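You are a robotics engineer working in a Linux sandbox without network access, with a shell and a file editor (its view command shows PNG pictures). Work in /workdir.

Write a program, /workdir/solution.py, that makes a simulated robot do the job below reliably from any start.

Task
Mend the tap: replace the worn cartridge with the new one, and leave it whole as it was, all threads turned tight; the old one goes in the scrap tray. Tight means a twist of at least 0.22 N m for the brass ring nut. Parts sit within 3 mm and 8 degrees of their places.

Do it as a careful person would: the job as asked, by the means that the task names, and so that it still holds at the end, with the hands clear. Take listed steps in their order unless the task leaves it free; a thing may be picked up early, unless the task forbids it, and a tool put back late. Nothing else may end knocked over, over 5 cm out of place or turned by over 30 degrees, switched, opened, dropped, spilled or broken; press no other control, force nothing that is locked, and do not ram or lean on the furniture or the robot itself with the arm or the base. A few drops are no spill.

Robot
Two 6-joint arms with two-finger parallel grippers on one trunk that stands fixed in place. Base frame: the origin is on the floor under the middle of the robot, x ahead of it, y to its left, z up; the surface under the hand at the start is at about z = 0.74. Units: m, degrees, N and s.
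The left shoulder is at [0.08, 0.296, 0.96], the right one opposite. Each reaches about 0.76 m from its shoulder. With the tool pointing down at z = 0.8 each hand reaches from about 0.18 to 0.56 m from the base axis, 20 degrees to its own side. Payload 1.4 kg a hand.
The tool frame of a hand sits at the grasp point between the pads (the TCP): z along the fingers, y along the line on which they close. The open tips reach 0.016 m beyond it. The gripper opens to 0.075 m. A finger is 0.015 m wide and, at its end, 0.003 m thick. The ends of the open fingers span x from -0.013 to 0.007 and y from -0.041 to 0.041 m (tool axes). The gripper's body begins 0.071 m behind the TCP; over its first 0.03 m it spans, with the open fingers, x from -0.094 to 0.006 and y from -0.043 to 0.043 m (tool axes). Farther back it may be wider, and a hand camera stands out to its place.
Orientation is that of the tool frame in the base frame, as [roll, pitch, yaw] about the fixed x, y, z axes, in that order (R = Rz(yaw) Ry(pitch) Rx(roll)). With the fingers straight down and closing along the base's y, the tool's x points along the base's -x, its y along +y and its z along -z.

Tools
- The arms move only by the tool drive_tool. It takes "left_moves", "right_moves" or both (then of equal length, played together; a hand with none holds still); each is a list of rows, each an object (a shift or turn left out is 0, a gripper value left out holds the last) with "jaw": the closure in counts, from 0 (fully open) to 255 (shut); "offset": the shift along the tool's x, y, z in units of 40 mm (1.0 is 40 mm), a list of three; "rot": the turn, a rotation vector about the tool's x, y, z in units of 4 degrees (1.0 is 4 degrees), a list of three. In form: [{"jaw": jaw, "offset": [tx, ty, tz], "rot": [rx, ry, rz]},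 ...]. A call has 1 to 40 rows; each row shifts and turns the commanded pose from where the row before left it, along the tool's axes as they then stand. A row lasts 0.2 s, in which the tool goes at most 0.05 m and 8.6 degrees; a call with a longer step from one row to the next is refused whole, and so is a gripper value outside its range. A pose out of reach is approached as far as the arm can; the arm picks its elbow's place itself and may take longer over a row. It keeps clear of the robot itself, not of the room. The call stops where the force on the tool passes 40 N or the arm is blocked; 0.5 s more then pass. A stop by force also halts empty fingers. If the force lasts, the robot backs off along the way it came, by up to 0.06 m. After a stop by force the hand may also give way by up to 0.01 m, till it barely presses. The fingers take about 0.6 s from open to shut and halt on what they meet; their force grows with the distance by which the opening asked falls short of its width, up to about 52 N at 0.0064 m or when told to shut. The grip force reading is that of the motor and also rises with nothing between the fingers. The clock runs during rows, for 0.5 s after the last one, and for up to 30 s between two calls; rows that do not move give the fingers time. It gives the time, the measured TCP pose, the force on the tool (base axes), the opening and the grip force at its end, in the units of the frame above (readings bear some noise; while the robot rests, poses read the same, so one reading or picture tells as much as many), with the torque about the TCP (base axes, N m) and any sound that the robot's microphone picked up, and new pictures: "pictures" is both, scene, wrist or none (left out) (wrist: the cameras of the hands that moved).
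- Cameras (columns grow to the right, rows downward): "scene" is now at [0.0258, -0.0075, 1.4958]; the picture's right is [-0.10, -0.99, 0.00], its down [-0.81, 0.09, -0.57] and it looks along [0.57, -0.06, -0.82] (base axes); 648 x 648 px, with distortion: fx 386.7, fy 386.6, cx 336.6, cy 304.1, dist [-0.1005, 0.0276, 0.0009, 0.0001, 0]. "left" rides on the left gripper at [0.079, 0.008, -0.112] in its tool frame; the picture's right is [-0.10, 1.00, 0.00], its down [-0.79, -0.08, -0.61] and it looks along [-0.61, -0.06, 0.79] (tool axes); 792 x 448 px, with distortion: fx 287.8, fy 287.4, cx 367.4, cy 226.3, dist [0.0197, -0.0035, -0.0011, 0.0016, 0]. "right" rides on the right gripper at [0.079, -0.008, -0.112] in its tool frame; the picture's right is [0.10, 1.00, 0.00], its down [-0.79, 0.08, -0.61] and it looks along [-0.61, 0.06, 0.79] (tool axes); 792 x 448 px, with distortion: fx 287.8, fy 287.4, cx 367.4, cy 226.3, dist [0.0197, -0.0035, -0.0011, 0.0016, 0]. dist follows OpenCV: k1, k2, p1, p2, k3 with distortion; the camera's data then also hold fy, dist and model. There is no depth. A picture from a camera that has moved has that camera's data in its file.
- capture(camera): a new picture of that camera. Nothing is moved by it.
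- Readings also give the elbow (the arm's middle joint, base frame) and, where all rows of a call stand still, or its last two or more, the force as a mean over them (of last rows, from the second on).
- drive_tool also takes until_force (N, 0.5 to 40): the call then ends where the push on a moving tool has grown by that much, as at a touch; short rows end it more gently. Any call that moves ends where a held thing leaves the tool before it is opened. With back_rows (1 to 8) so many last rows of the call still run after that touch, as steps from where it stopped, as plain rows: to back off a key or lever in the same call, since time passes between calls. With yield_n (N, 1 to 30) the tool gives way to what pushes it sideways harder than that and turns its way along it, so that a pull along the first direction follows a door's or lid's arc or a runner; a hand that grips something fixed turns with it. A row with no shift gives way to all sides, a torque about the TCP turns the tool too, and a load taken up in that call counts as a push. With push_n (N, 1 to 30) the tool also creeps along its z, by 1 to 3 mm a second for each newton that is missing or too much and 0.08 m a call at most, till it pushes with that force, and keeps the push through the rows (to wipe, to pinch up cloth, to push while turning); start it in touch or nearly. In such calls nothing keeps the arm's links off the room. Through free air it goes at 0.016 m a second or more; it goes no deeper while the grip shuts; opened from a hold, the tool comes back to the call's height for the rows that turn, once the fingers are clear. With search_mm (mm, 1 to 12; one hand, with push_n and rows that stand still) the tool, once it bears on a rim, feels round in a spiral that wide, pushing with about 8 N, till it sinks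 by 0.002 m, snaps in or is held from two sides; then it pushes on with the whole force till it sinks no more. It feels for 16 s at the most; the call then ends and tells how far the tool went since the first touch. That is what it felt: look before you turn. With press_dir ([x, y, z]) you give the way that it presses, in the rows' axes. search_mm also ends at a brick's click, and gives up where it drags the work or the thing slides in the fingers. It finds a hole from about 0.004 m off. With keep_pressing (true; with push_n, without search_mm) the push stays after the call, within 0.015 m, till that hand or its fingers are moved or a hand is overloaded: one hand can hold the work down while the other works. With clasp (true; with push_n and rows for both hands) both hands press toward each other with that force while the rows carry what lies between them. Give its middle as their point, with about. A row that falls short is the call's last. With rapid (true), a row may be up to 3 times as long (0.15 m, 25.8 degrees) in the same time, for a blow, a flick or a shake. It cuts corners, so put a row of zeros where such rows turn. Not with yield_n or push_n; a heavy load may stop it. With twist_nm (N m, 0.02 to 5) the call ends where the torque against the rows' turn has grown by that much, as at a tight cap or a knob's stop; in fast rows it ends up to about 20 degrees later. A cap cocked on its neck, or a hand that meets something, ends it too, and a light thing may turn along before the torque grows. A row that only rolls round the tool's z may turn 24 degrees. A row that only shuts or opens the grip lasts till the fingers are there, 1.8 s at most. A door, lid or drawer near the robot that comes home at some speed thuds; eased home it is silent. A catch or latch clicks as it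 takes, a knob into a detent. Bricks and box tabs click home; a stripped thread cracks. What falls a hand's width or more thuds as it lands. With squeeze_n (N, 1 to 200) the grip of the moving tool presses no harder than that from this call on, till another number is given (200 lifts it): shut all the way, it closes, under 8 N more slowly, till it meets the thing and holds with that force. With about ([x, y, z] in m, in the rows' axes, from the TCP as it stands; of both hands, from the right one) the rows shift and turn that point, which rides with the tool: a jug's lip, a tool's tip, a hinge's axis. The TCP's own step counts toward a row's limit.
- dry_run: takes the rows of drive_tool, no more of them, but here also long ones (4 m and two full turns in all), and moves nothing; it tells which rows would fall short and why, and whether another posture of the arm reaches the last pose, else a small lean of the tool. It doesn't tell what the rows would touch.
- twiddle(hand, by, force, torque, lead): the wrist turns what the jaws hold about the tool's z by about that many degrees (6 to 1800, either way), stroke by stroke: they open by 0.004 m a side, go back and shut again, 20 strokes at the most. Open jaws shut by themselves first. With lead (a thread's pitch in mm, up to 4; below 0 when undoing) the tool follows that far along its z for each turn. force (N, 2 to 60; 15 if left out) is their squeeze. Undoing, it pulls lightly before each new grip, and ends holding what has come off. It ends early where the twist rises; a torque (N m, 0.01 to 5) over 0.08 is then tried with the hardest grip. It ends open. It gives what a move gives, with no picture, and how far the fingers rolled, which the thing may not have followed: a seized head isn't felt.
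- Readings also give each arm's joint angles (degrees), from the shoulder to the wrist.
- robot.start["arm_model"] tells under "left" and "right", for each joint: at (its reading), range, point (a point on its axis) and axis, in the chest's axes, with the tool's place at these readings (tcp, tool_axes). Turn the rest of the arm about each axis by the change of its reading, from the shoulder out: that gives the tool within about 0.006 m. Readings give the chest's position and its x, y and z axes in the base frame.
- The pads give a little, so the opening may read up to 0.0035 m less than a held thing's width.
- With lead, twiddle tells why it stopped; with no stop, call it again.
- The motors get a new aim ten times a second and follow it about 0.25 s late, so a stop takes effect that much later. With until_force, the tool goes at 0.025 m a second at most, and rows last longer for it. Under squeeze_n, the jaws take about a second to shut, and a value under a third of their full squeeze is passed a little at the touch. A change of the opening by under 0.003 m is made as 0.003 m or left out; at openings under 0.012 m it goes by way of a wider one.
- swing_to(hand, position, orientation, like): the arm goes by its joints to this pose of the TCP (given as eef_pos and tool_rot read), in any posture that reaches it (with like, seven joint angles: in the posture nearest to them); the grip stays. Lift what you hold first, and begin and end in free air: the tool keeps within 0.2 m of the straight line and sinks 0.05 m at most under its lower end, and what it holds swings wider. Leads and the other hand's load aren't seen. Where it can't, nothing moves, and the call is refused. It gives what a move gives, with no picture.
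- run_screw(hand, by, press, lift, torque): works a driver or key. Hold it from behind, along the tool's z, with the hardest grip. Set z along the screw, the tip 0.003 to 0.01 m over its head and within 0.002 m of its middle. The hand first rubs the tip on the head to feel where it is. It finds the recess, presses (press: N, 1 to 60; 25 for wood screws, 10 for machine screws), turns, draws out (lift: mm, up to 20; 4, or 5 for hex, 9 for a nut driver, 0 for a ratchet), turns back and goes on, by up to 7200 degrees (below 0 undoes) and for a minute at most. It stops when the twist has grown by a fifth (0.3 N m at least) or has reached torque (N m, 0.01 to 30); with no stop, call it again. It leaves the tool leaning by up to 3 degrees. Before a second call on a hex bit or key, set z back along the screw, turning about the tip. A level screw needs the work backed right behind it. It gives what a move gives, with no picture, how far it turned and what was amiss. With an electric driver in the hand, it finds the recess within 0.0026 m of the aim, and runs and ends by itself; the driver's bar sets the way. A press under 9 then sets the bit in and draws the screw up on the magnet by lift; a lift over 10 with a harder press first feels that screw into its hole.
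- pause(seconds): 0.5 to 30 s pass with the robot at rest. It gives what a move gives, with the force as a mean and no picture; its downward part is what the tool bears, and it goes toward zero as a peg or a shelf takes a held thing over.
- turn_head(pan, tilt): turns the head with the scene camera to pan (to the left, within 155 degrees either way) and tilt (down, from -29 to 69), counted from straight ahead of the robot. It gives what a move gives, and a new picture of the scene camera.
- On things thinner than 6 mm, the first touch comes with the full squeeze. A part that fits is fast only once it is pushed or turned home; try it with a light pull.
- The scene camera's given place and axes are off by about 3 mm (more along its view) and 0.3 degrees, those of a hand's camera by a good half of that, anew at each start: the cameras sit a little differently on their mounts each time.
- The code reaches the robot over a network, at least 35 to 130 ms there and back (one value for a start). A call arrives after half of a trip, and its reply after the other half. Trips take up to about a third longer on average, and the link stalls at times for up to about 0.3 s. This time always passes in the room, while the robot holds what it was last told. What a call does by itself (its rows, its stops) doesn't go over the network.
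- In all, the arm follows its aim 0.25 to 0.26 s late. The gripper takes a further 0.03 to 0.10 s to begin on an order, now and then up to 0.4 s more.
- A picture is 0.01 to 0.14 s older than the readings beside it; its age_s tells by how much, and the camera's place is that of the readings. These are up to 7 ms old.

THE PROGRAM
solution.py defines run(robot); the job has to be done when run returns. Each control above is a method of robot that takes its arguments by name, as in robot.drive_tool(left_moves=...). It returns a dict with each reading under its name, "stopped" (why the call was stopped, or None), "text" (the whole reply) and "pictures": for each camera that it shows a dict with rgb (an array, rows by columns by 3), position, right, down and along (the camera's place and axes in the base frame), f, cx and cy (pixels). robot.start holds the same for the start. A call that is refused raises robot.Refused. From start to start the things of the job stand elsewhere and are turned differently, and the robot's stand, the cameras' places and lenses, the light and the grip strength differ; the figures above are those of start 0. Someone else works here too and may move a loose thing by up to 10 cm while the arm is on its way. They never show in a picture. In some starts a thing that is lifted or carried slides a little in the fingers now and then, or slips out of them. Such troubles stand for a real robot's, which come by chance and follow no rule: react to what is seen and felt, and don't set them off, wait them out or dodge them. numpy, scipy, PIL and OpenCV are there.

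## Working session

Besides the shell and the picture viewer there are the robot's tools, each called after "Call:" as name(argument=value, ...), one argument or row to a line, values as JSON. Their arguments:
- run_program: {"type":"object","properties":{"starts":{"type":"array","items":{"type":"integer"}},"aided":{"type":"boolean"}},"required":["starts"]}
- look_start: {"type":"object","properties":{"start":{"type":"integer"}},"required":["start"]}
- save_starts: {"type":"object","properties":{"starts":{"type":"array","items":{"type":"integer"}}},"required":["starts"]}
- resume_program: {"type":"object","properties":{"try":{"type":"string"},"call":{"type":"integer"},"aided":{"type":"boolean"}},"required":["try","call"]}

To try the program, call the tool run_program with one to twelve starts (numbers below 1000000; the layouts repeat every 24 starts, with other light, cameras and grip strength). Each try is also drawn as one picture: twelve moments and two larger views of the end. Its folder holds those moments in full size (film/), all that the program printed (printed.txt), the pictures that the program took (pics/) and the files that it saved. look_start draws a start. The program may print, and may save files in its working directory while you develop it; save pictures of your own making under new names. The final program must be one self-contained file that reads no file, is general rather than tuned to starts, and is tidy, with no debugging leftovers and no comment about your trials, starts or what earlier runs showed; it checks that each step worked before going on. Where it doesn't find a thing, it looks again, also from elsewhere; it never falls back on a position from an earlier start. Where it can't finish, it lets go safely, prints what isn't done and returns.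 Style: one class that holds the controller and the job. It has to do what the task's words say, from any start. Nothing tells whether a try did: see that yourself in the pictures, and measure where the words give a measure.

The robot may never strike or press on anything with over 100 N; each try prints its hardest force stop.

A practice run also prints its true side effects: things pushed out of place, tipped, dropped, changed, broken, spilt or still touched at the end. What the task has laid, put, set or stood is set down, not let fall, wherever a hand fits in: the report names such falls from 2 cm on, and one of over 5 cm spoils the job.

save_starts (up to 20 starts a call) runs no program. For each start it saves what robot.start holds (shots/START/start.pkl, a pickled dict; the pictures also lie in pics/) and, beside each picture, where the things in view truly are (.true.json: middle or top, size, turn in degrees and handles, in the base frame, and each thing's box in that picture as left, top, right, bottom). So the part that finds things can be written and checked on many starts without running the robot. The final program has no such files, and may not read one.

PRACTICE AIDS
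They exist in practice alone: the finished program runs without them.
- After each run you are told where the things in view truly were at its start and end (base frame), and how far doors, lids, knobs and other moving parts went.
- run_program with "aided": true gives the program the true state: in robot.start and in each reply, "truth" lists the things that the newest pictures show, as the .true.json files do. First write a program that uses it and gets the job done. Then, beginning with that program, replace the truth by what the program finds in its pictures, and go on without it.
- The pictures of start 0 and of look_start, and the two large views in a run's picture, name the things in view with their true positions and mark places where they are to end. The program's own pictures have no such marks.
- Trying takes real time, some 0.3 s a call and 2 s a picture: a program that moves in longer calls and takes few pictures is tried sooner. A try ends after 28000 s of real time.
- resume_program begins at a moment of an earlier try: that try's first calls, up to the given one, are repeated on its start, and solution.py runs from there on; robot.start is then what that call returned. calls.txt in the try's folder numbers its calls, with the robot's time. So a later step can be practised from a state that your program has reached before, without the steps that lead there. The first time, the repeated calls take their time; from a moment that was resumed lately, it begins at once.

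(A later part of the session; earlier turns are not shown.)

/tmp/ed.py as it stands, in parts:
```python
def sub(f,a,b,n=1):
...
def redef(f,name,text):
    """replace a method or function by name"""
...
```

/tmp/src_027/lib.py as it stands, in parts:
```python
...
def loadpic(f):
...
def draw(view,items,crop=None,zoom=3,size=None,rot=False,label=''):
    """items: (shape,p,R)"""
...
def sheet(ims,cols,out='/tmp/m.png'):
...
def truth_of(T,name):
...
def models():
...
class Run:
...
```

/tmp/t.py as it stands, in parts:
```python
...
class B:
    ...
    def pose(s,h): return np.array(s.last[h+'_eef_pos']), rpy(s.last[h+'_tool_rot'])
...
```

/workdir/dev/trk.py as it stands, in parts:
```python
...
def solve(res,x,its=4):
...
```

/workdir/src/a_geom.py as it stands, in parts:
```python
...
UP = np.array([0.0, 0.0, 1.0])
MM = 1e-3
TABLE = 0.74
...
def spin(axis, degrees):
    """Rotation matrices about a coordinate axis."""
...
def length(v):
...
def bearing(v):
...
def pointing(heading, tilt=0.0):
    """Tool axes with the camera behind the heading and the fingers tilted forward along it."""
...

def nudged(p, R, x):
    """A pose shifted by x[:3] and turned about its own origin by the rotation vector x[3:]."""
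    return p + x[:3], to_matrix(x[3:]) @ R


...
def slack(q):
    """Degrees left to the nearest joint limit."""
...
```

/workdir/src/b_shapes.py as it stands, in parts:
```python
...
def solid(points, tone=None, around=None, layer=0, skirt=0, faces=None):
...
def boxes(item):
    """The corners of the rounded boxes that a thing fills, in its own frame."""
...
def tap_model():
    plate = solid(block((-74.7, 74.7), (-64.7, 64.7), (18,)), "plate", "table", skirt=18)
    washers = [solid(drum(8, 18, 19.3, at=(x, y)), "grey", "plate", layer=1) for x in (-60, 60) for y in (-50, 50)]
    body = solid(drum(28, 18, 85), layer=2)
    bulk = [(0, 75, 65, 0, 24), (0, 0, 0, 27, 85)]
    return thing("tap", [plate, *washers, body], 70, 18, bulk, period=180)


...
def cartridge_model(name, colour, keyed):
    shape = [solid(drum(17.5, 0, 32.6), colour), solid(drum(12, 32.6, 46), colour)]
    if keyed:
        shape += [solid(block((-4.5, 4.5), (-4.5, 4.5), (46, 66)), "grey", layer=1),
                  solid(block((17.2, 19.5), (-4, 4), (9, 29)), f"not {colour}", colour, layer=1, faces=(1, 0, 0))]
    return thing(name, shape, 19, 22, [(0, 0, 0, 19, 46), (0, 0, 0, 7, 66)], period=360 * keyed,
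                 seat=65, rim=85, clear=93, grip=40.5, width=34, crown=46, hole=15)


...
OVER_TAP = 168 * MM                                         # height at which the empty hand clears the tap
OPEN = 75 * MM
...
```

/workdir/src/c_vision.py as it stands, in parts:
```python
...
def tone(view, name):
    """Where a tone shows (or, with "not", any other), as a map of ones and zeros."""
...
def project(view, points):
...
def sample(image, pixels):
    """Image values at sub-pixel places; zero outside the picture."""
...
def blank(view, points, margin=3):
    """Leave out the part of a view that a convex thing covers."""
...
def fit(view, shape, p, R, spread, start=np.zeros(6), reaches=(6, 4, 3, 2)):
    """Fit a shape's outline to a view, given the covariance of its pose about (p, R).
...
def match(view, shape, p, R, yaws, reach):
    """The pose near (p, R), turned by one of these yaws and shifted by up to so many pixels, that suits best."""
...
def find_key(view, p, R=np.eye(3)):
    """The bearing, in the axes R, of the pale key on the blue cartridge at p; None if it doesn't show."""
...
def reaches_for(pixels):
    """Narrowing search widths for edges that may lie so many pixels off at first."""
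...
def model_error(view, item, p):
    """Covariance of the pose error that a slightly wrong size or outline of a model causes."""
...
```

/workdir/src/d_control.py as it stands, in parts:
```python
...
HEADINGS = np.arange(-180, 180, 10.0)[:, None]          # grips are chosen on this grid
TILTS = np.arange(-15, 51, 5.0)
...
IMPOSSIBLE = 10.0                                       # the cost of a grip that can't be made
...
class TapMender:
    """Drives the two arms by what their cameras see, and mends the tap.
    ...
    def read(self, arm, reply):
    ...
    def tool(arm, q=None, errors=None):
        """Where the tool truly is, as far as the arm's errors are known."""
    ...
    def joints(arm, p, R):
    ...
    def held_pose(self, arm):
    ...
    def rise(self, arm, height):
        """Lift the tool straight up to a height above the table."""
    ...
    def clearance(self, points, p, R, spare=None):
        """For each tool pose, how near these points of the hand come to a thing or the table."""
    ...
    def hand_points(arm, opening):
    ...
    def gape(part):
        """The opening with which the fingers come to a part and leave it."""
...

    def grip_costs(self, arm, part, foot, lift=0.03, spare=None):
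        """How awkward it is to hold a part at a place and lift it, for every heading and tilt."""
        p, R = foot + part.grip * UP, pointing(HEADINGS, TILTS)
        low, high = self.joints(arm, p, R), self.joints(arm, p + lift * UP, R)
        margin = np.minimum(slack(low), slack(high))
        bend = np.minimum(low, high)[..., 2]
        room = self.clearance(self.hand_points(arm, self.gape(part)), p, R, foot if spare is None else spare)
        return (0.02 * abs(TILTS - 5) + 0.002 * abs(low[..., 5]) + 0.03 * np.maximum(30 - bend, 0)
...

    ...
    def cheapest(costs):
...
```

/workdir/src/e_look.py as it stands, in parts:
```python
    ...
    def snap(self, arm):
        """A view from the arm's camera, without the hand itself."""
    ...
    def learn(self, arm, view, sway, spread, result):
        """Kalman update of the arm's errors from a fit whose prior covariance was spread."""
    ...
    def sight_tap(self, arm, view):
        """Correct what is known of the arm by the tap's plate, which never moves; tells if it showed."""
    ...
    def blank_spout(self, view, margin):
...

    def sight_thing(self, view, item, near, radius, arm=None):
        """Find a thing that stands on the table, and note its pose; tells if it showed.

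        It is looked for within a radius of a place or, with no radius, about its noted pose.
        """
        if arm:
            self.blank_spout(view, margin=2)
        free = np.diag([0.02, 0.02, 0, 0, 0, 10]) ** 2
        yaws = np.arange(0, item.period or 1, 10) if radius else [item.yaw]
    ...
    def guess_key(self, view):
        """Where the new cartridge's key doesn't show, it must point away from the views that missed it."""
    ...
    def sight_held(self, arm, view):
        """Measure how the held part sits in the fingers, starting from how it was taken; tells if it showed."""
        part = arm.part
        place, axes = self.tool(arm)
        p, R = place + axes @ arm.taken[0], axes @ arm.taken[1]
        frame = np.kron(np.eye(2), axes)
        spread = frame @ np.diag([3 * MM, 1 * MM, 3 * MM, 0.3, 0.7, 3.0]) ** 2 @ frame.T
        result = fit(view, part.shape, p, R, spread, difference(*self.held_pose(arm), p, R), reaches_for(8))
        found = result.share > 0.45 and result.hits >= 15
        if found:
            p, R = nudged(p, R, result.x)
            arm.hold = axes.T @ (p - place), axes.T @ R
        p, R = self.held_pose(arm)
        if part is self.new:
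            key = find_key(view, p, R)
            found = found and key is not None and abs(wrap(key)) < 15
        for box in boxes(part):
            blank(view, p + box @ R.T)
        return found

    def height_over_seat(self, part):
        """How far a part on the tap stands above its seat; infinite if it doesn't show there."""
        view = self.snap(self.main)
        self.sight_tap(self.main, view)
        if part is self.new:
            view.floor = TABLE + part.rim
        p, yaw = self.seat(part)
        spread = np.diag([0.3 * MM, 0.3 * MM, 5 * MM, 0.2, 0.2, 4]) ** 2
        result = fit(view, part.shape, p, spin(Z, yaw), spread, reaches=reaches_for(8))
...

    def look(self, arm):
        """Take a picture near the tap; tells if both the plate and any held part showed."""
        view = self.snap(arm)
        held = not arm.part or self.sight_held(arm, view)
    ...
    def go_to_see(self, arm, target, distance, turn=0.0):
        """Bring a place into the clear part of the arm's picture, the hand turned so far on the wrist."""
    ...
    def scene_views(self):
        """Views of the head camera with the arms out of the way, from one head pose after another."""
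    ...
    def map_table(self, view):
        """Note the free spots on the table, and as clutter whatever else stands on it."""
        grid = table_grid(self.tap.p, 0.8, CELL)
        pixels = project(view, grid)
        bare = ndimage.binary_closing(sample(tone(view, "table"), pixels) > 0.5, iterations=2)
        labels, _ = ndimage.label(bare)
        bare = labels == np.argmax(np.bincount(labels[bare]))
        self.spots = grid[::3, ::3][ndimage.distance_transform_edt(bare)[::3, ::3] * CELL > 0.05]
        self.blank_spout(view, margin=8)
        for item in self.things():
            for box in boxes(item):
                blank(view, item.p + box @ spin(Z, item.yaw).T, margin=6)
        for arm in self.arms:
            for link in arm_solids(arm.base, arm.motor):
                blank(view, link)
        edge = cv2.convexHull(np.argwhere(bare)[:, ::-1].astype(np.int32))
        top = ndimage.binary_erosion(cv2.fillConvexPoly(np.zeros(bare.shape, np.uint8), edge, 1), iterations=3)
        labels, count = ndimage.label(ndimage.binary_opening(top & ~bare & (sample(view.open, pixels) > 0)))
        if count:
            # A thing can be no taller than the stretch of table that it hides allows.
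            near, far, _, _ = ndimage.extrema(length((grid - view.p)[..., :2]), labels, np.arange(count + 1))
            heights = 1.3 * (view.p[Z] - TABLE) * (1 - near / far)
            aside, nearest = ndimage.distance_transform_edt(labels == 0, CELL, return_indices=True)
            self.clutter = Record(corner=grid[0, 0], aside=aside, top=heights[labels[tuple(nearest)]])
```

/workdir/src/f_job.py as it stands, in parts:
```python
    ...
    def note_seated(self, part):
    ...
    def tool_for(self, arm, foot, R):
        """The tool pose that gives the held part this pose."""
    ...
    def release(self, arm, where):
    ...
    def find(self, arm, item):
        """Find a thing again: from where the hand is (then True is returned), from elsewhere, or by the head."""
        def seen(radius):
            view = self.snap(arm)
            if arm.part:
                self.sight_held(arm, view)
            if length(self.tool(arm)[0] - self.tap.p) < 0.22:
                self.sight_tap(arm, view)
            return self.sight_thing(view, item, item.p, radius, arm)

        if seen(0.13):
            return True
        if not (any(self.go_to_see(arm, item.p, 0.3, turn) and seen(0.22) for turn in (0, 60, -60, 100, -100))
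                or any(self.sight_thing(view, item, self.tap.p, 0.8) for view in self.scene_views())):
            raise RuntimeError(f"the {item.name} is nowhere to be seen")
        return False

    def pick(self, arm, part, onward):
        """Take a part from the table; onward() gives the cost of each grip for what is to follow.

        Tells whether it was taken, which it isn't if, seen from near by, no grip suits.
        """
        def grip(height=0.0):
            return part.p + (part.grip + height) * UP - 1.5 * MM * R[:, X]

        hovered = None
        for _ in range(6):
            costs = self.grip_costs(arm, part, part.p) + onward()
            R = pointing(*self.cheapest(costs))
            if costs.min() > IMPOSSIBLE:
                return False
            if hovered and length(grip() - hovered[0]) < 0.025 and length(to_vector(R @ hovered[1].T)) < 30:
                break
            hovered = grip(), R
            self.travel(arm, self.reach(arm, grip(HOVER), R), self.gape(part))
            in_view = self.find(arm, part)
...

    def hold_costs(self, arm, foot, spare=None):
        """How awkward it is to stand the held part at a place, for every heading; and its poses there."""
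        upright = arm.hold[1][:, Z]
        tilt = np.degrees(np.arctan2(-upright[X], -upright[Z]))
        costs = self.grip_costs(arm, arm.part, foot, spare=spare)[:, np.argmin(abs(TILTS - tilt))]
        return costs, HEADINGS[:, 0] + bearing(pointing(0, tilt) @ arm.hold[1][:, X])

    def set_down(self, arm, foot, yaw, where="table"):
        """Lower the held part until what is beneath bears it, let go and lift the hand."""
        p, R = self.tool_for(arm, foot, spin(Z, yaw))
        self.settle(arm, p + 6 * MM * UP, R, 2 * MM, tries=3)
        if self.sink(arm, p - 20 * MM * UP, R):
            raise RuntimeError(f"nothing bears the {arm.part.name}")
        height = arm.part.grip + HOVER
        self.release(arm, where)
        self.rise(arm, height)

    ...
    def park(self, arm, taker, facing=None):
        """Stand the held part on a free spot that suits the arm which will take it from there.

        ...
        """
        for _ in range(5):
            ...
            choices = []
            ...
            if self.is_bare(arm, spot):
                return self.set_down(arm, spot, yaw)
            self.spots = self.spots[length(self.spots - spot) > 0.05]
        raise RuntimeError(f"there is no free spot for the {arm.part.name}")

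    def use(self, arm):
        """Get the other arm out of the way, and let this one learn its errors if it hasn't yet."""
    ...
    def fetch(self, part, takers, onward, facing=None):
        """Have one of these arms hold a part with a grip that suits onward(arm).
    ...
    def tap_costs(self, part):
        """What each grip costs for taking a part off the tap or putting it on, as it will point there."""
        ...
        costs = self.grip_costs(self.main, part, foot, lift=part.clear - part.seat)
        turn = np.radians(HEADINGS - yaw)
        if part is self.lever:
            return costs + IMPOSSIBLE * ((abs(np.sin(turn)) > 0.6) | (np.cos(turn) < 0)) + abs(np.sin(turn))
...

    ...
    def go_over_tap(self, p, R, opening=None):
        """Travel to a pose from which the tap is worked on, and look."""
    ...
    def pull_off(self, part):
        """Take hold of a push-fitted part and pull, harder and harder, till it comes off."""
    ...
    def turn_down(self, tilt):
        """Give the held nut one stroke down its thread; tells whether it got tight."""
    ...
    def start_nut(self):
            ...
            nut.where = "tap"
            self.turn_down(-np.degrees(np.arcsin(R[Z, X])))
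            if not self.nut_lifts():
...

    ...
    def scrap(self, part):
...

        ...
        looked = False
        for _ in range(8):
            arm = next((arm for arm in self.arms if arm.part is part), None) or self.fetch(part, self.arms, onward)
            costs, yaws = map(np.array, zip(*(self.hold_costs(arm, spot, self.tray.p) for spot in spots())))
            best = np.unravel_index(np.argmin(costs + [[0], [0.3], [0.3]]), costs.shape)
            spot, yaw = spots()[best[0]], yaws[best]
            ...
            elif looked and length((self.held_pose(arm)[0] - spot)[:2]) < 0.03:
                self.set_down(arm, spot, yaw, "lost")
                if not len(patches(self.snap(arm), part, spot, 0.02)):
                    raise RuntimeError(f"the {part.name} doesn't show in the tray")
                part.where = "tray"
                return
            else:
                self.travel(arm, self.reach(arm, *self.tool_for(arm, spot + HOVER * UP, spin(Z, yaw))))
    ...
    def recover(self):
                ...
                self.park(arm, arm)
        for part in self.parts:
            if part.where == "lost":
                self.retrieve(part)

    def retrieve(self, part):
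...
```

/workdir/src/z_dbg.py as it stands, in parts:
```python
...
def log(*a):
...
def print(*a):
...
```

View /tmp/m.png

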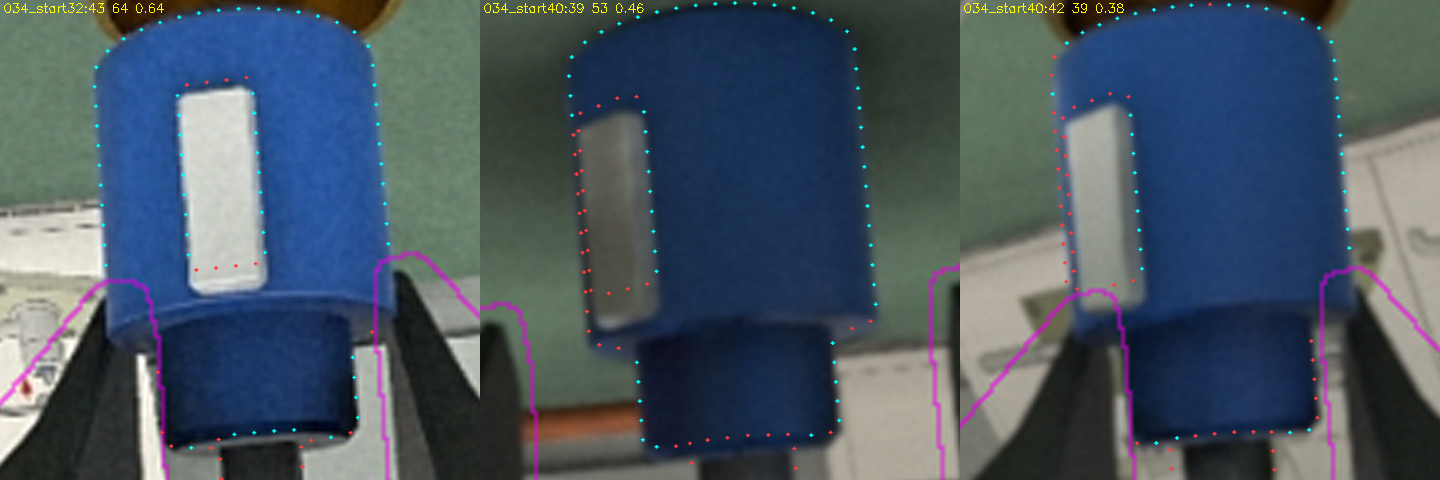

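```bash
cd /workdir/src; rm -rf /tmp/src_034; cp -r /workdir/src /tmp/src_034; python3 - <<'E'
exec(open('/tmp/ed.py').read())
# ---- shapes
redef('b_shapes.py','thing','''
def thing(name, shape, radius, waist, bulk, period=0, keyed=False, **sizes):
    """A thing's model. waist: the height of its middle as it shows; period: the turn after which
    it looks the same (0 if round); bulk: rounded boxes (x, half length, half width, radius, top).
    Parts also have: seat, the height of their foot on the tap; rim, that at which they stall if
    offered off-centre; clear, that at which they are free of the tap; grip, the height of the TCP
    over their foot; width, between the fingers; and, for pressing on them with the fingertips,
    crown, the height of their top, and hole, the opening that straddles its middle.
    The tap and the tray have a floor, the height at which other things stand on or in them.
    """
    return Record(name=name, shape=shape, radius=radius * MM, waist=waist * MM, bulk=np.array(bulk) * MM,
                  period=period, keyed=keyed, lying=False, stances=[{}], p=None, yaw=0.0, where="table",
                  **{k: v * MM for k, v in sizes.items()})


def with_stances(part):
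    """Give a round part a second stance, for after a fall: on its side, with its top toward x."""
    height = part.width / 2
    shape = [solid(((body.points - part.waist * UP) @ spin(Y, 90).T + height * UP) / MM, body.tone, layer=body.layer)
             for body in part.shape if not body.faces]
    lying = dict(shape=shape, waist=height, grip=height + 5 * MM, period=360, keyed=False, lying=True,
                 bulk=np.array([(0, part.waist, height, 0, 2 * height)]))
    part.stances = [{key: getattr(part, key) for key in lying}, lying]
    return part


def covers(item, points):
    """Whether places lie over the tap's plate, or in the tray."""
    return (abs((points - item.p) @ spin(Z, item.yaw))[..., :2] < item.bulk[0, 1:3]).all(-1)
''')
sub('b_shapes.py','70, 18, bulk, period=180)','70, 18, bulk, period=180, floor=18)')
sub('b_shapes.py','(-4, 4), (9, 29))','(-4, 4), (10, 31.5))')
sub('b_shapes.py','''    return thing(name, shape, 19, 22, [(0, 0, 0, 19, 46), (0, 0, 0, 7, 66)], period=360 * keyed,
                 seat=65, rim=85, clear=93, grip=40.5, width=34, crown=46, hole=15)''','''    return with_stances(thing(name, shape, 19, 22, [(0, 0, 0, 19, 46), (0, 0, 0, 7, 66)], 360 * keyed, keyed,
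                              seat=65, rim=85, clear=93, grip=40.5, width=34, crown=46, hole=15))''')
# ---- vision
redef('c_vision.py','patches','''
def patches(view, item, near, radius, bases=(), count=4):
    """Places near a point, on the table or on these bases, where a patch of a thing's tone and size shows."""
    grid = table_grid(near, radius + 3 * item.radius, item.radius / 6)
    for base in bases:
        grid[covers(base, grid), Z] = TABLE + base.floor
    shown = sample(tone(view, item.shape[0].tone), project(view, grid + item.waist * UP))
    strength = cv2.GaussianBlur(shown, (0, 0), 3.5) - cv2.GaussianBlur(shown, (0, 0), 9)
    peaks = (strength == ndimage.maximum_filter(strength, 9)) & (strength > 0.05)
    peaks &= length((grid - near)[..., :2]) < radius + item.radius
    return grid[peaks][np.argsort(-strength[peaks])[:count]]
''')
redef('c_vision.py','table_grid','''
def table_grid(centre, radius, step):
    span = np.arange(-radius, radius + step / 2, step)
    return np.stack(np.broadcast_arrays(centre[X] + span[:, None], centre[Y] + span, TABLE), -1)
''')
# ---- look
redef('e_look.py','sight_thing','''
    def fit_thing(self, view, item, p, yaws, arm):
        """Fit a thing that stands about a place, turned by about one of these yaws, to a view."""
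        free = np.diag([0.02, 0.02, 0, 0, 0, 10]) ** 2
        size = item.radius * view.focal[0] / length(p - view.p)
        p, R = match(view, item.shape, p, np.eye(3), yaws, 0.6 * size + 2)
        sway = self.sway(arm, p) if arm else None
        spread = free + model_error(view, item, p) + (sway @ arm.doubt @ sway.T if arm else 1e-8 * np.eye(6))
        result = fit(view, item.shape, p, R, spread, reaches=reaches_for(size / 6))
        key = find_key(view, p + result.x[:3]) if item.keyed else None
        if key is not None:
            R = spin(Z, key)
            result = fit(view, item.shape, p, R, spread, np.r_[result.x[:3], 0, 0, 0], (3, 2, 2))
        p, R = nudged(p, R, free @ np.linalg.solve(spread, result.x))
        found = result.share > (0.55 if arm else 0.35) and result.hits >= size / 3 + 5
        return Record(score=found * result.share ** 2 * np.sqrt(result.hits), p=p, lesson=(sway, spread, result),
                      yaw=None if item.keyed and key is None else bearing(R[:, X]))

    def sight_thing(self, view, item, near, radius, arm=None):
        """Find a thing, and note its pose; tells if it showed.

        It is looked for within a radius of a place or, with no radius, about its noted pose.
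        A lost thing may be in any of its stances, and on the plate or in the tray.
        """
        if arm:
            self.blank_spout(view, margin=2)
        lost = item.where == "lost"
        bases = [base for base in (self.tap, self.tray) if base is not item and base.p is not None]
        fits = []
        for stance in item.stances if lost else [{}]:
            vars(item).update(stance)
            places = patches(view, item, near, radius, bases) if radius else [near]
            yaws = np.arange(0, item.period or 1, 10) if radius else [item.yaw]
            fits += [(self.fit_thing(view, item, p, yaws, arm), stance) for p in places]
        best, stance = max(fits, key=lambda entry: entry[0].score, default=(None, None))
        if not best or not best.score:
            return False
        vars(item).update(stance, p=best.p)
        if best.yaw is None:
            self.guess_key(view)
        else:
            item.yaw = best.yaw
        if arm:
            self.learn(arm, view, *best.lesson)
        return True
''')
sub('e_look.py','''        if part is self.new:
            key = find_key(view, p, R)''','''        if part.keyed:
            key = find_key(view, p, R)''')
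redef('e_look.py','height_over_seat','''
    def height_over_seat(self, part):
        """How far a part on the tap stands above its seat; infinite if it doesn't show there."""
        view = self.snap(self.main)
        self.sight_tap(self.main, view)
        if part is self.new or part is self.worn:
            view.floor = TABLE + part.rim
        p, yaw = self.seat(part)
        spread = np.diag([0.3 * MM, 0.3 * MM, 20 * MM, 0.2, 0.2, 4]) ** 2
        results = [fit(view, part.shape, p, spin(Z, yaw), spread, np.r_[height * UP, 0, 0, 0], reaches_for(8))
                   for height in np.arange(0, part.rim - part.seat + 3 * MM, 5 * MM)]
        result = max(results, key=lambda result: result.share)
        return result.x[Z] if result.share > 0.2 else np.inf
''')
# ---- control
redef('d_control.py','grip_costs','''
    def pose_costs(self, arm, part, p, R, spare, lift=0.03):
        """How awkward it is to take or leave a part with the tool at each of these poses, and to lift from there."""
        low, high = self.joints(arm, p, R), self.joints(arm, p + lift * UP, R)
        margin = np.minimum(slack(low), slack(high))
        bend = np.minimum(low, high)[..., 2]
        room = self.clearance(self.hand_points(arm, self.gape(part)), p, R, spare)
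        return (0.02 * abs(tilt_of(R) - 5) + 0.002 * abs(low[..., 5]) + 0.03 * np.maximum(30 - bend, 0)
                + 0.1 * np.maximum(6 - margin, 0) + 100 * np.maximum(0.02 - room, 0)
                + IMPOSSIBLE * ((margin < 0) | (room < 3 * MM)))

    def grip_costs(self, arm, part, foot, lift=0.03, spare=None):
        """The cost of holding a part at a place, for every heading and tilt."""
        p, R = foot + part.grip * UP, pointing(HEADINGS, TILTS)
        return self.pose_costs(arm, part, p, R, foot if spare is None else spare, lift)

    def pick_costs(self, arm, part):
        """The same for a part where it is; one that lies is taken only across its axis."""
        askew = abs(np.sin(np.radians(HEADINGS - part.yaw))) > 0.1
        return self.grip_costs(arm, part, part.p) + IMPOSSIBLE * part.lying * askew
''')
sub('a_geom.py','def nudged(','''def tilt_of(R):
    return -np.degrees(np.arcsin(R[..., Z, X]))


def nudged(''')
# ---- job
sub('f_job.py','self.turn_down(-np.degrees(np.arcsin(R[Z, X])))','self.turn_down(tilt_of(R))')
redef('f_job.py','hold_costs','''
    def hold_costs(self, arm, foot, spare=None):
        """The cost of standing the held part at a place, for every heading; and the part's yaws there."""
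        yaws = HEADINGS[:, 0] + 90 - bearing(arm.hold[1][Y])
        p, R = self.tool_for(arm, foot, spin(Z, yaws))
        return self.pose_costs(arm, arm.part, p, R, foot if spare is None else spare), yaws
''')
sub('f_job.py','self.grip_costs(arm, part, part.p)','self.pick_costs(arm, part)',0)
sub('f_job.py','''        turn = np.radians(HEADINGS - yaw)
''','''        costs += IMPOSSIBLE * (TILTS > 35)
        turn = np.radians(HEADINGS - yaw)
''')
sub('f_job.py','''        if seen(0.13):
            return True
        if not (any(self.go_to_see(arm, item.p, 0.3, turn) and seen(0.22) for turn in (0, 60, -60, 100, -100))
                or any(self.sight_thing(view, item, self.tap.p, 0.8) for view in self.scene_views())):
            raise RuntimeError(f"the {item.name} is nowhere to be seen")
        return False
''','''        if seen(0.13):
            return True
        if (any(self.go_to_see(arm, item.p, 0.3, turn) and seen(0.22) for turn in (0, 60, -60, 100, -100))
                or any(self.sight_thing(view, item, self.tap.p, 0.8) for view in self.scene_views())):
            return False
        item.where = "lost"
        raise RuntimeError(f"the {item.name} is nowhere to be seen")
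''')
sub('f_job.py','''        for _ in range(8):
            arm = next(''','''        for _ in range(8):
            if part.where == "table" and covers(self.tray, part.p):
                return
            arm = next(''')
sub('f_job.py','''                self.set_down(arm, spot, yaw, "lost")
                if not len(patches(self.snap(arm), part, spot, 0.02)):
                    raise RuntimeError(f"the {part.name} doesn't show in the tray")
                part.where = "tray"
                return
''','''                self.set_down(arm, spot, yaw)
                self.find(arm, self.tray)
                self.find(arm, part)
                looked = False
''')
sub('f_job.py','def set_down(self, arm, foot, yaw, where="table"):','def set_down(self, arm, foot, yaw):')
sub('f_job.py','''        self.release(arm, where)
        self.rise(arm, height)''','''        self.release(arm, "table")
        self.rise(arm, height)''')
sub('f_job.py','''        for part in self.parts:
            if part.where == "lost":
                self.retrieve(part)
''','''        for item in (self.tray, *self.parts):
            if item.where == "lost" or item.lying and not covers(self.tray, item.p):
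                self.retrieve(item)
''')
redef('f_job.py','retrieve','''
    def retrieve(self, item):
        """Find a lost thing. Take it off the tap if it has fallen onto it; stand it up if it lies."""
        arm = min(self.arms, key=lambda arm: length(self.tool(arm)[0] - item.p))
        if item is not self.tray and length((item.p - self.tap.p)[:2]) < 0.04 and not item.lying:
            self.go_over_tap(self.tap.p + OVER_TAP * UP, pointing(*self.cheapest(self.tap_costs(item))), OPEN)
            height = self.height_over_seat(item)
            if height < np.inf:
                self.note_seated(item)
                item.p[Z] += height
                self.pull_off(item)
                return self.park(self.main, self.main)
        self.find(arm, item)
        item.where = "table"
        if item.lying and not (item is self.worn and covers(self.tray, item.p)):
            self.stand_up(item)

    def stand_up(self, part):
        """Take a lying part steeply from its top end, and set it down so nearly upright that it drops onto its foot."""
        def onward(arm):
            return IMPOSSIBLE * ((TILTS < 45) | (np.cos(np.radians(HEADINGS - part.yaw)) > 0))

        arm = self.fetch(part, self.arms, onward, facing=180)
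        middle, axes = arm.hold[0] + arm.hold[1] @ (part.waist * UP), arm.hold[1] @ spin(Y, 70)
        vars(part).update(part.stances[0])
        arm.hold = arm.taken = middle - axes @ (part.waist * UP), axes
        self.park(arm, self.main)
''')
E
cat > /tmp/t20.py <<'E'
exec(open('/workdir/src/lib.py').read())
import sys,copy
ims=[]; J=TapMender.__new__(TapMender); J.key_missed=[]
r=Run('034_start24')
for k in (35,36,37,38,39,40,41,42,43):
    M=models(); it=M['worn cartridge']; l=r.look(k); v=r.view(l); J.tap=M['tap']; J.tap.p=l['tap'].p; J.tap.yaw=l['tap'].yaw; J.tray=M['scrap tray']
    it.where='lost'; t0=time.time()
    ok=J.sight_thing(v,it,l['args'][0],l['args'][1],copy.deepcopy(l['arm']))
    T=[t for t in l['truth'] if t['name']=='worn cartridge']
    print(k,ok,it.lying,(it.p-l['off'])*1e3 if ok else '',it.yaw,T[0].get('centre') if T else '',f'{time.time()-t0:.1f}s')
    if ok:
        c=project(v,it.p+it.waist*UP); ims.append(draw(v,[(it.shape,it.p,spin(Z,it.yaw))],crop=(c,60),size=300,rot=True,label=str(k)))
sheet(ims,5)
# tray
for d in sorted(glob.glob('/workdir/runs/034_*')):
    r=Run(os.path.basename(d))
    L=[l for l in r.looks if l['item'] is not None and l['item'].name=='scrap tray' and l['arm'] is not None]
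    print(d[-8:],[l['pic'] for l in L])
E
python3 /tmp/t20.py
```

```text
35 True True [304.24  -2.69 740.  ] 0.3487809330235588 [0.314, -0.001, 0.757] 0.1s
36 True True [303.43  -4.92 740.  ] -0.22500876355398747 [0.314, -0.001, 0.757] 0.1s
37 True True [304.82  -0.33 740.  ] -0.07980041619499567 [0.314, -0.001, 0.757] 0.1s
38 True True [301.07  -2.36 740.  ] -0.4545925934170544 [0.314, -0.001, 0.757] 0.1s
39 True True [303.77  -2.55 740.  ] -0.14462920918687064 [0.314, -0.001, 0.757] 0.1s
40 True True [303.97  -3.75 740.  ] 0.28994945574378084 [0.314, -0.001, 0.757] 0.1s
41 True True [306.27  -1.25 740.  ] 0.44183106909533265 [0.314, -0.001, 0.757] 0.1s
42 True True [301.52  -3.26 740.  ] -0.6690071735270002 [0.314, -0.001, 0.757] 0.1s
43 True True [306.    -0.29 740.  ] -0.32175320803832913 [0.314, -0.001, 0.757] 0.1s
_start24 []
_start25 [38]
_start27 [37]
_start30 [35]
_start32 [36]
_start34 [38]
_start35 [29, 30]
_start36 [36]
_start38 [42]
_start40 [35]
_start42 [29]
_start43 [37]
```

View /tmp/m.png

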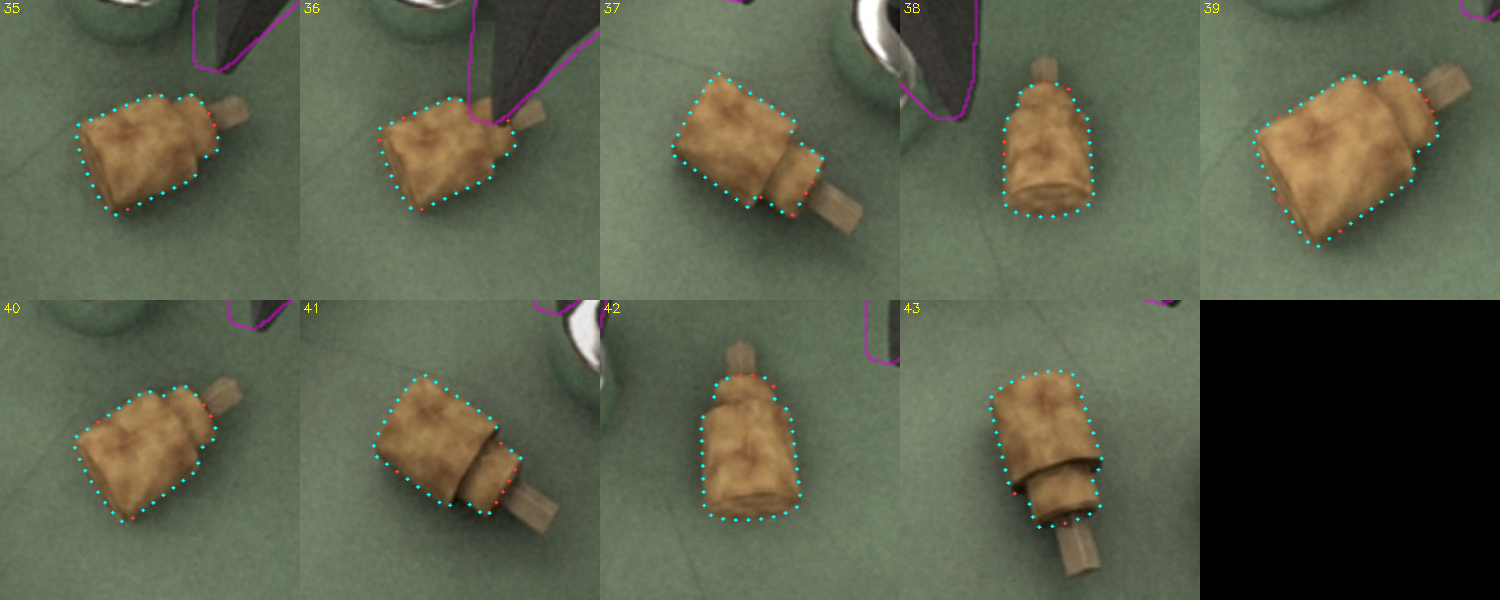

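```bash
cd /workdir/src; python3 - <<'E'
exec(open('/tmp/ed.py').read())
sub('b_shapes.py','    height = part.width / 2\n','    height, middle = part.width / 2, part.bulk[:, 4].max() / 2\n')
sub('b_shapes.py','[(0, part.waist, height, 0, 2 * height)]','[(middle - part.waist, middle, height, 0, 2 * height)]')
E
cat > /tmp/t21.py <<'E'
exec(open('/workdir/src/lib.py').read())
import sys,copy,re
ims=[]; J=TapMender.__new__(TapMender); J.key_missed=[]
_f=fit; F=[]
def fit(*a,**k):
    r=_f(*a,**k); F.append((r.hits,round(float(r.share),2),round(float(r.x[2])*1e3,1))); return r
def setup(r,l):
    M=models(); J.tap=M['tap']; J.tap.p=l['tap'].p; J.tap.yaw=l['tap'].yaw; J.tray=M['scrap tray']; J.new=M['new cartridge']; J.worn=M['worn cartridge']; J.lever=M['lever']; return M
def fake(r,k,name): J.robot=Record(capture=lambda camera:{'pictures':{name:loadpic(r.files[k-1])}})
for d in sorted(glob.glob('/workdir/runs/034_*'))[1:]:
    r=Run(os.path.basename(d))
    l=[l for l in r.looks if l['item'] is not None and l['item'].name=='scrap tray' and l['arm'] is not None][-1]
    M=setup(r,l); arm=l['arm']; arm.part=None; arm.opening=0.058; J.tray.p=l['item'].p; J.tray.yaw=l['item'].yaw
    fake(r,l['pic']+1,arm.name); v=J.snap(arm); F.clear(); it=J.worn
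    a=J.sight_thing(v,J.tray,J.tray.p,0.13,arm); b=J.sight_thing(v,it,J.tray.p,0.13,arm)
    print(d[-8:],a,b,F,covers(J.tray,it.p) if b else '')
    if b: ims.append(draw(v,[(it.shape,it.p,np.eye(3)),(J.tray.shape,J.tray.p,spin(Z,J.tray.yaw))],crop=(project(v,it.p+it.waist*UP),110),size=260,rot=True))
sheet(ims,6)
for d in sorted(glob.glob('/workdir/runs/03[234]_*')):
    r=Run(os.path.basename(d)); L=open(d+'/log.txt').read().split('\n')
    out=[]
    for i,s in enumerate(L):
        m=re.match(r' *height_over_seat\((.*?)\)',s)
        if m:
            k=int(re.search(r'pic (\d+)',L[i-1])[1]); l=r.look(k); M=setup(r,l); J.main=l['arm']; fake(r,k,J.main.name); F.clear()
            h=J.height_over_seat(M[m[1]]); out+=[m[1][:4],round(h*1e3,1),[f[1:] for f in F[1:]] if abs(h)>0.002 else max(f[1] for f in F[1:])]
    print(d[-11:],*out)
E
python3 /tmp/t21.py
```

```text
_start25 True True [(82, 0.72, -5.6), (32, 0.86, 2.0)] True
_start27 True True [(75, 0.67, -4.2), (31, 0.86, 1.0)] True
_start30 True True [(76, 0.68, -0.4), (34, 0.89, 1.0)] True
_start32 True True [(70, 0.78, -7.6), (43, 0.91, 1.5)] True
_start34 True True [(35, 0.54, 0.3), (37, 0.59, 0.1), (43, 0.88, -4.3)] True
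_start35 True True [(91, 0.81, -1.1), (28, 0.8, 0.4)] True
_start36 True True [(96, 0.88, -8.9), (27, 0.82, 1.2)] True
_start38 True True [(90, 0.86, -7.8), (25, 0.86, 2.0)] True
_start40 True True [(80, 0.73, -3.2), (31, 0.86, 0.8)] True
_start42 False True [(51, 0.49, 2.5), (31, 0.84, 2.4)] True
_start43 False True [(38, 0.52, -0.2), (43, 0.93, -2.2)] True
032_start15 new  -1.3 0.79 ring -0.2 0.55
033_start17 new  -0.7 0.8 ring -0.8 0.37 ring -0.1 0.45
/033_start2 new  -0.9 0.57 ring -0.8 0.33 ring -1.0 0.46
033_start22 new  -1.8 0.72 ring -0.6 0.38 ring 0.1 0.4
/033_start5 new  -1.6 0.75 ring -1.5 0.35 ring -1.3 0.29 ring -0.0 0.43
/033_start7 new  -1.3 0.81 ring -0.1 0.37 ring -0.4 0.38
/033_start9 new  -2.4 [(0.77, -2.4), (0.77, -2.4), (0.77, -2.4), (0.28, 7.0), (0.15, 16.6)] ring -0.5 0.48
034_start24
034_start25 new  -2.3 [(0.74, -2.3), (0.74, -2.3), (0.27, 11.5), (0.27, 11.6), (0.74, -2.3)] ring -1.0 0.3
034_start27 new  -1.7 0.77 ring -1.0 0.38
034_start30 new  -1.3 0.77 ring -0.2 0.42
034_start32 new  -1.4 0.76 ring -0.8 0.39
034_start34 new  -1.2 0.62 ring -0.7 0.42
034_start35 new  -1.2 0.81 ring -0.6 0.52
034_start36 new  -1.6 0.81 ring -0.9 0.5
034_start38 new  -1.6 0.79 ring -0.6 0.48
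034_start40 new  -1.6 0.82 ring -0.7 0.29
034_start42 new  -2.1 [(0.65, -2.2), (0.65, -2.2), (0.65, -2.2), (0.67, -2.1), (0.33, -0.4)] ring -0.7 0.55
034_start43 new  -1.4 0.76 ring -0.8 0.34
```

View /tmp/m.png

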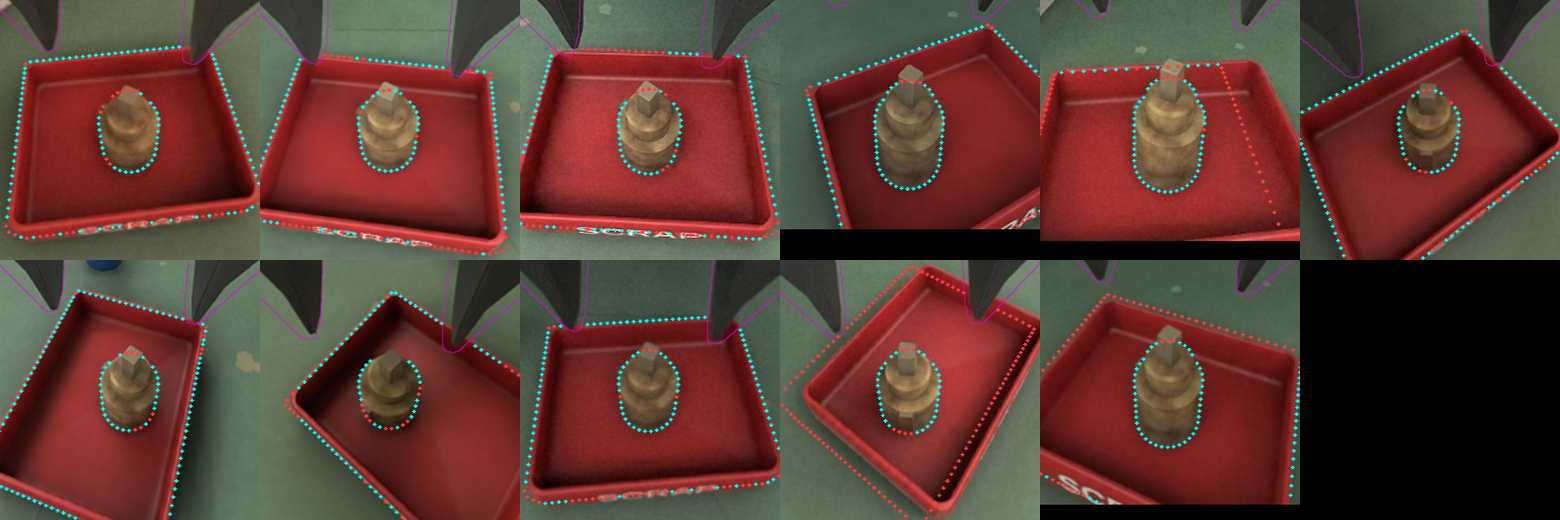

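```bash
cd /workdir; grep -H "sight_thing(scrap tray,0.[12]" runs/03[234]*/log.txt | sed 's/runs.//; s/.log.txt: *sight_thing(scrap tray//; s/tilt.*//' | cut -c1-150; python3 - <<'E'
exec(open('/workdir/src/lib.py').read())
r=Run('034_start42')
l=[l for l in r.looks if l['item'] is not None and l['item'].name=='scrap tray' and l['arm'] is not None][-1]
print([t for t in l['truth'] if 'tray' in t['name']])
E
```

```text
032_start15,0.13,left) pic 36 True [(72, 0.94)] [300.3 -434.9 0.] 127 ERR [-3.7 -4.9 0.] yaw 180.0 
033_start17,0.13,right) pic 42 True [(48, 0.66)] [71.1 -537. 0.] 119 ERR [-15.9 24. 0.] yaw -179.9 
033_start2,0.13,right) pic 35 True [(88, 0.85)] [-56.4 -572.4 0.] 80 ERR [-8.4 1.6 0.] yaw 179.5 
033_start22,0.13,right) pic 38 False [(31, 0.48)]
033_start22,0.22,right) pic 39 True [(63, 0.73)] [-101.4 -484.3 0.] 97 ERR [2.6 -3.3 0.] yaw -179.6 
033_start5,0.13,right) pic 37 False [(28, 0.28)]
033_start5,0.22,right) pic 38 False [(40, 0.51)]
033_start5,0.22,right) pic 39 True [(63, 0.86)] [58.1 -486.2 0.] 58 ERR [-11.9 7.8 0.] yaw -179.4 
033_start5,0.13,right) pic 40 False [(45, 0.54)]
033_start5,0.22,right) pic 41 False [(41, 0.48)]
033_start5,0.22,right) pic 42 True [(52, 0.58)] [44.2 -504.6 0.] 57 ERR [-25.8 -10.6 0.] yaw -179.8 
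033_start7,0.13,right) pic 37 True [(63, 0.88)] [-73.3 -553. 0.] 127 ERR [-28.3 -12. 0.] yaw -178.7 
033_start7,0.13,right) pic 38 True [(79, 0.82)] [-74.4 -547.8 0.] 127 ERR [-29.4 -6.8 0.] yaw -179.1 
033_start9,0.13,right) pic 28 False [(39, 0.52)]
033_start9,0.22,right) pic 29 False [(43, 0.51)]
033_start9,0.22,right) pic 30 True [(69, 0.85)] [-144.2 -121.9 0.] 150 ERR [5.8 -5.9 0.] yaw -0.2 
034_start25,0.13,right) pic 38 True [(76, 0.86)] [53.5 -362.9 0.] 51 ERR [-9.5 8.1 0.] yaw -179.7 
034_start27,0.13,right) pic 37 True [(77, 0.73)] [-72.9 -534.3 0.] 89 ERR [5.1 -0.3 0.] yaw 179.9 
034_start30,0.13,right) pic 35 True [(56, 0.86)] [-75.2 -447.2 0.] 113 ERR [-23.2 -7.2 0.] yaw -179.3 
034_start32,0.13,right) pic 36 True [(61, 0.79)] [113.4 -490. 0.] 122 ERR [-0.6 1. 0.] yaw -179.4 
034_start34,0.13,right) pic 38 True [(55, 0.87)] [138.2 -527.7 0.] 102 ERR [-0.8 0.3 0.] yaw 180.0 
034_start35,0.13,left) pic 29 False [(37, 0.5)]
034_start35,0.22,left) pic 30 True [(72, 0.9)] [-165.3 -316.5 0.] 77 ERR [0.7 -3.5 0.] yaw 179.9 
034_start36,0.13,right) pic 36 True [(81, 0.89)] [59.7 -416.6 0.] 87 ERR [15.7 9.4 0.] yaw 0.3 
034_start38,0.13,right) pic 42 True [(77, 0.87)] [110.6 -412.5 0.] 176 ERR [-2.4 -3.5 0.] yaw -179.8 
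034_start40,0.13,right) pic 35 True [(73, 0.73)] [-51.1 -544.4 0.] 100 ERR [-3.1 4.6 0.] yaw -179.6 
034_start42,0.13,left) pic 29 True [(51, 0.61)] [-115.2 -418.7 0.] 87 ERR [-3.2 22.3 0.] yaw 179.3 
034_start43,0.13,right) pic 37 True [(54, 0.74)] [121.7 -502.6 0.] 74 ERR [2.7 -1.6 0.] yaw -179.9 
[{'name': 'scrap tray', 'top': [0.378, -0.091, 0.744], 'size': [0.116, 0.086], 'yaw': -92.0}, {'name': 'scrap tray', 'centre': [0.378, -0.091, 0.755], 'size': [0.13, 0.1, 0.03], 'yaw': -92.0, 'tilt': 0, 'foot_top_z': [0.74, 0.77]}]
```

```bash
cd /workdir/src; python3 - <<'E'
exec(open('/tmp/ed.py').read())
sub('e_look.py','''        p, R = match(view, item.shape, p, np.eye(3), yaws, 0.6 * size + 2)
''','''        p, R = match(view, item.shape, p, np.eye(3), yaws, 0.6 * size + 2)
        p, R = match(view, item.shape, p, R, [0], 0.6 * size + 2)
''')
E
cat > /tmp/t22.py <<'E'
exec(open('/workdir/src/lib.py').read())
import sys,copy,re
ims=[]; J=TapMender.__new__(TapMender); J.key_missed=[]
_f=fit; F=[]
def fit(*a,**k):
    r=_f(*a,**k); F.append((r.hits,round(float(r.share),2))); return r
def setup(r,l):
    M=models(); J.tap=M['tap']; J.tap.p=l['tap'].p; J.tap.yaw=l['tap'].yaw; J.tray=M['scrap tray']; J.new=M['new cartridge']; J.worn=M['worn cartridge']; J.lever=M['lever']; return M
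for d in sorted(glob.glob('/workdir/runs/03[234]_*')):
    r=Run(os.path.basename(d))
    for l in [l for l in r.looks if l['item'] is not None and l['item'].name=='scrap tray' and l['arm'] is not None]:
        M=setup(r,l); arm=l['arm']; v=r.view(l); 
        p,R=J.held_pose(arm)
        for box in boxes(arm.part): blank(v,p+box@R.T)
        F.clear(); it=J.tray; it.p,it.yaw=l['item'].p,l['item'].yaw
        a=J.sight_thing(v,it,*l['args'],arm); t=truth_of(l['truth'],'scrap tray')
        print(d[-11:],l['pic'],a,F,((it.p-l['off']-t[0])*1e3).round() if a and t else '')
        if not a or max(f[1] for f in F)<0.7: ims.append(draw(v,[(it.shape,it.p,spin(Z,it.yaw))],size=400,rot=True,label=d[-11:]+str(l['pic'])))
sheet(ims,4)
E
python3 /tmp/t22.py
```

```text
032_start15 36 True [(70, 0.91)] [-4. -5.  0.]
033_start17 42 True [(46, 0.67)] [-19.  29.   0.]
/033_start2 35 True [(88, 0.85)] [-8.  2.  0.]
033_start22 38 False [(31, 0.48)] 
033_start22 39 True [(64, 0.74)] [ 3. -4.  0.]
/033_start5 37 False [(31, 0.31)] 
/033_start5 38 False [(41, 0.53)] 
/033_start5 39 True [(63, 0.86)] [-11.   7.   0.]
/033_start5 40 False [(44, 0.52)] 
/033_start5 41 False [(41, 0.48)] 
/033_start5 42 True [(74, 0.87)] [-15.   8.   0.]
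/033_start7 37 True [(63, 0.88)] [-28. -12.   0.]
/033_start7 38 True [(84, 0.88)] [-30.  -7.   0.]
/033_start9 28 True [(40, 0.56)] [-38.  21.   0.]
/033_start9 29 False [(43, 0.51)] 
/033_start9 30 True [(70, 0.86)] [ 6. -6.  0.]
034_start25 38 True [(76, 0.86)] [-10.   8.   0.]
034_start27 37 True [(78, 0.74)] [4. 0. 0.]
034_start30 35 True [(56, 0.86)] [-23.  -7.   0.]
034_start32 36 True [(55, 0.73)] [-3. -4.  0.]
034_start34 38 True [(55, 0.87)] [-2. -0.  0.]
034_start35 29 False [(37, 0.5)] 
034_start35 30 True [(73, 0.91)] [ 0. -3.  0.]
034_start36 36 True [(81, 0.89)] [16. 10.  0.]
034_start38 42 True [(76, 0.85)] [-2. -4.  0.]
034_start40 35 True [(72, 0.72)] [-3.  4.  0.]
034_start42 29 True [(51, 0.61)] [-3. 22.  0.]
034_start43 37 True [(54, 0.74)] [ 3. -2.  0.]
```

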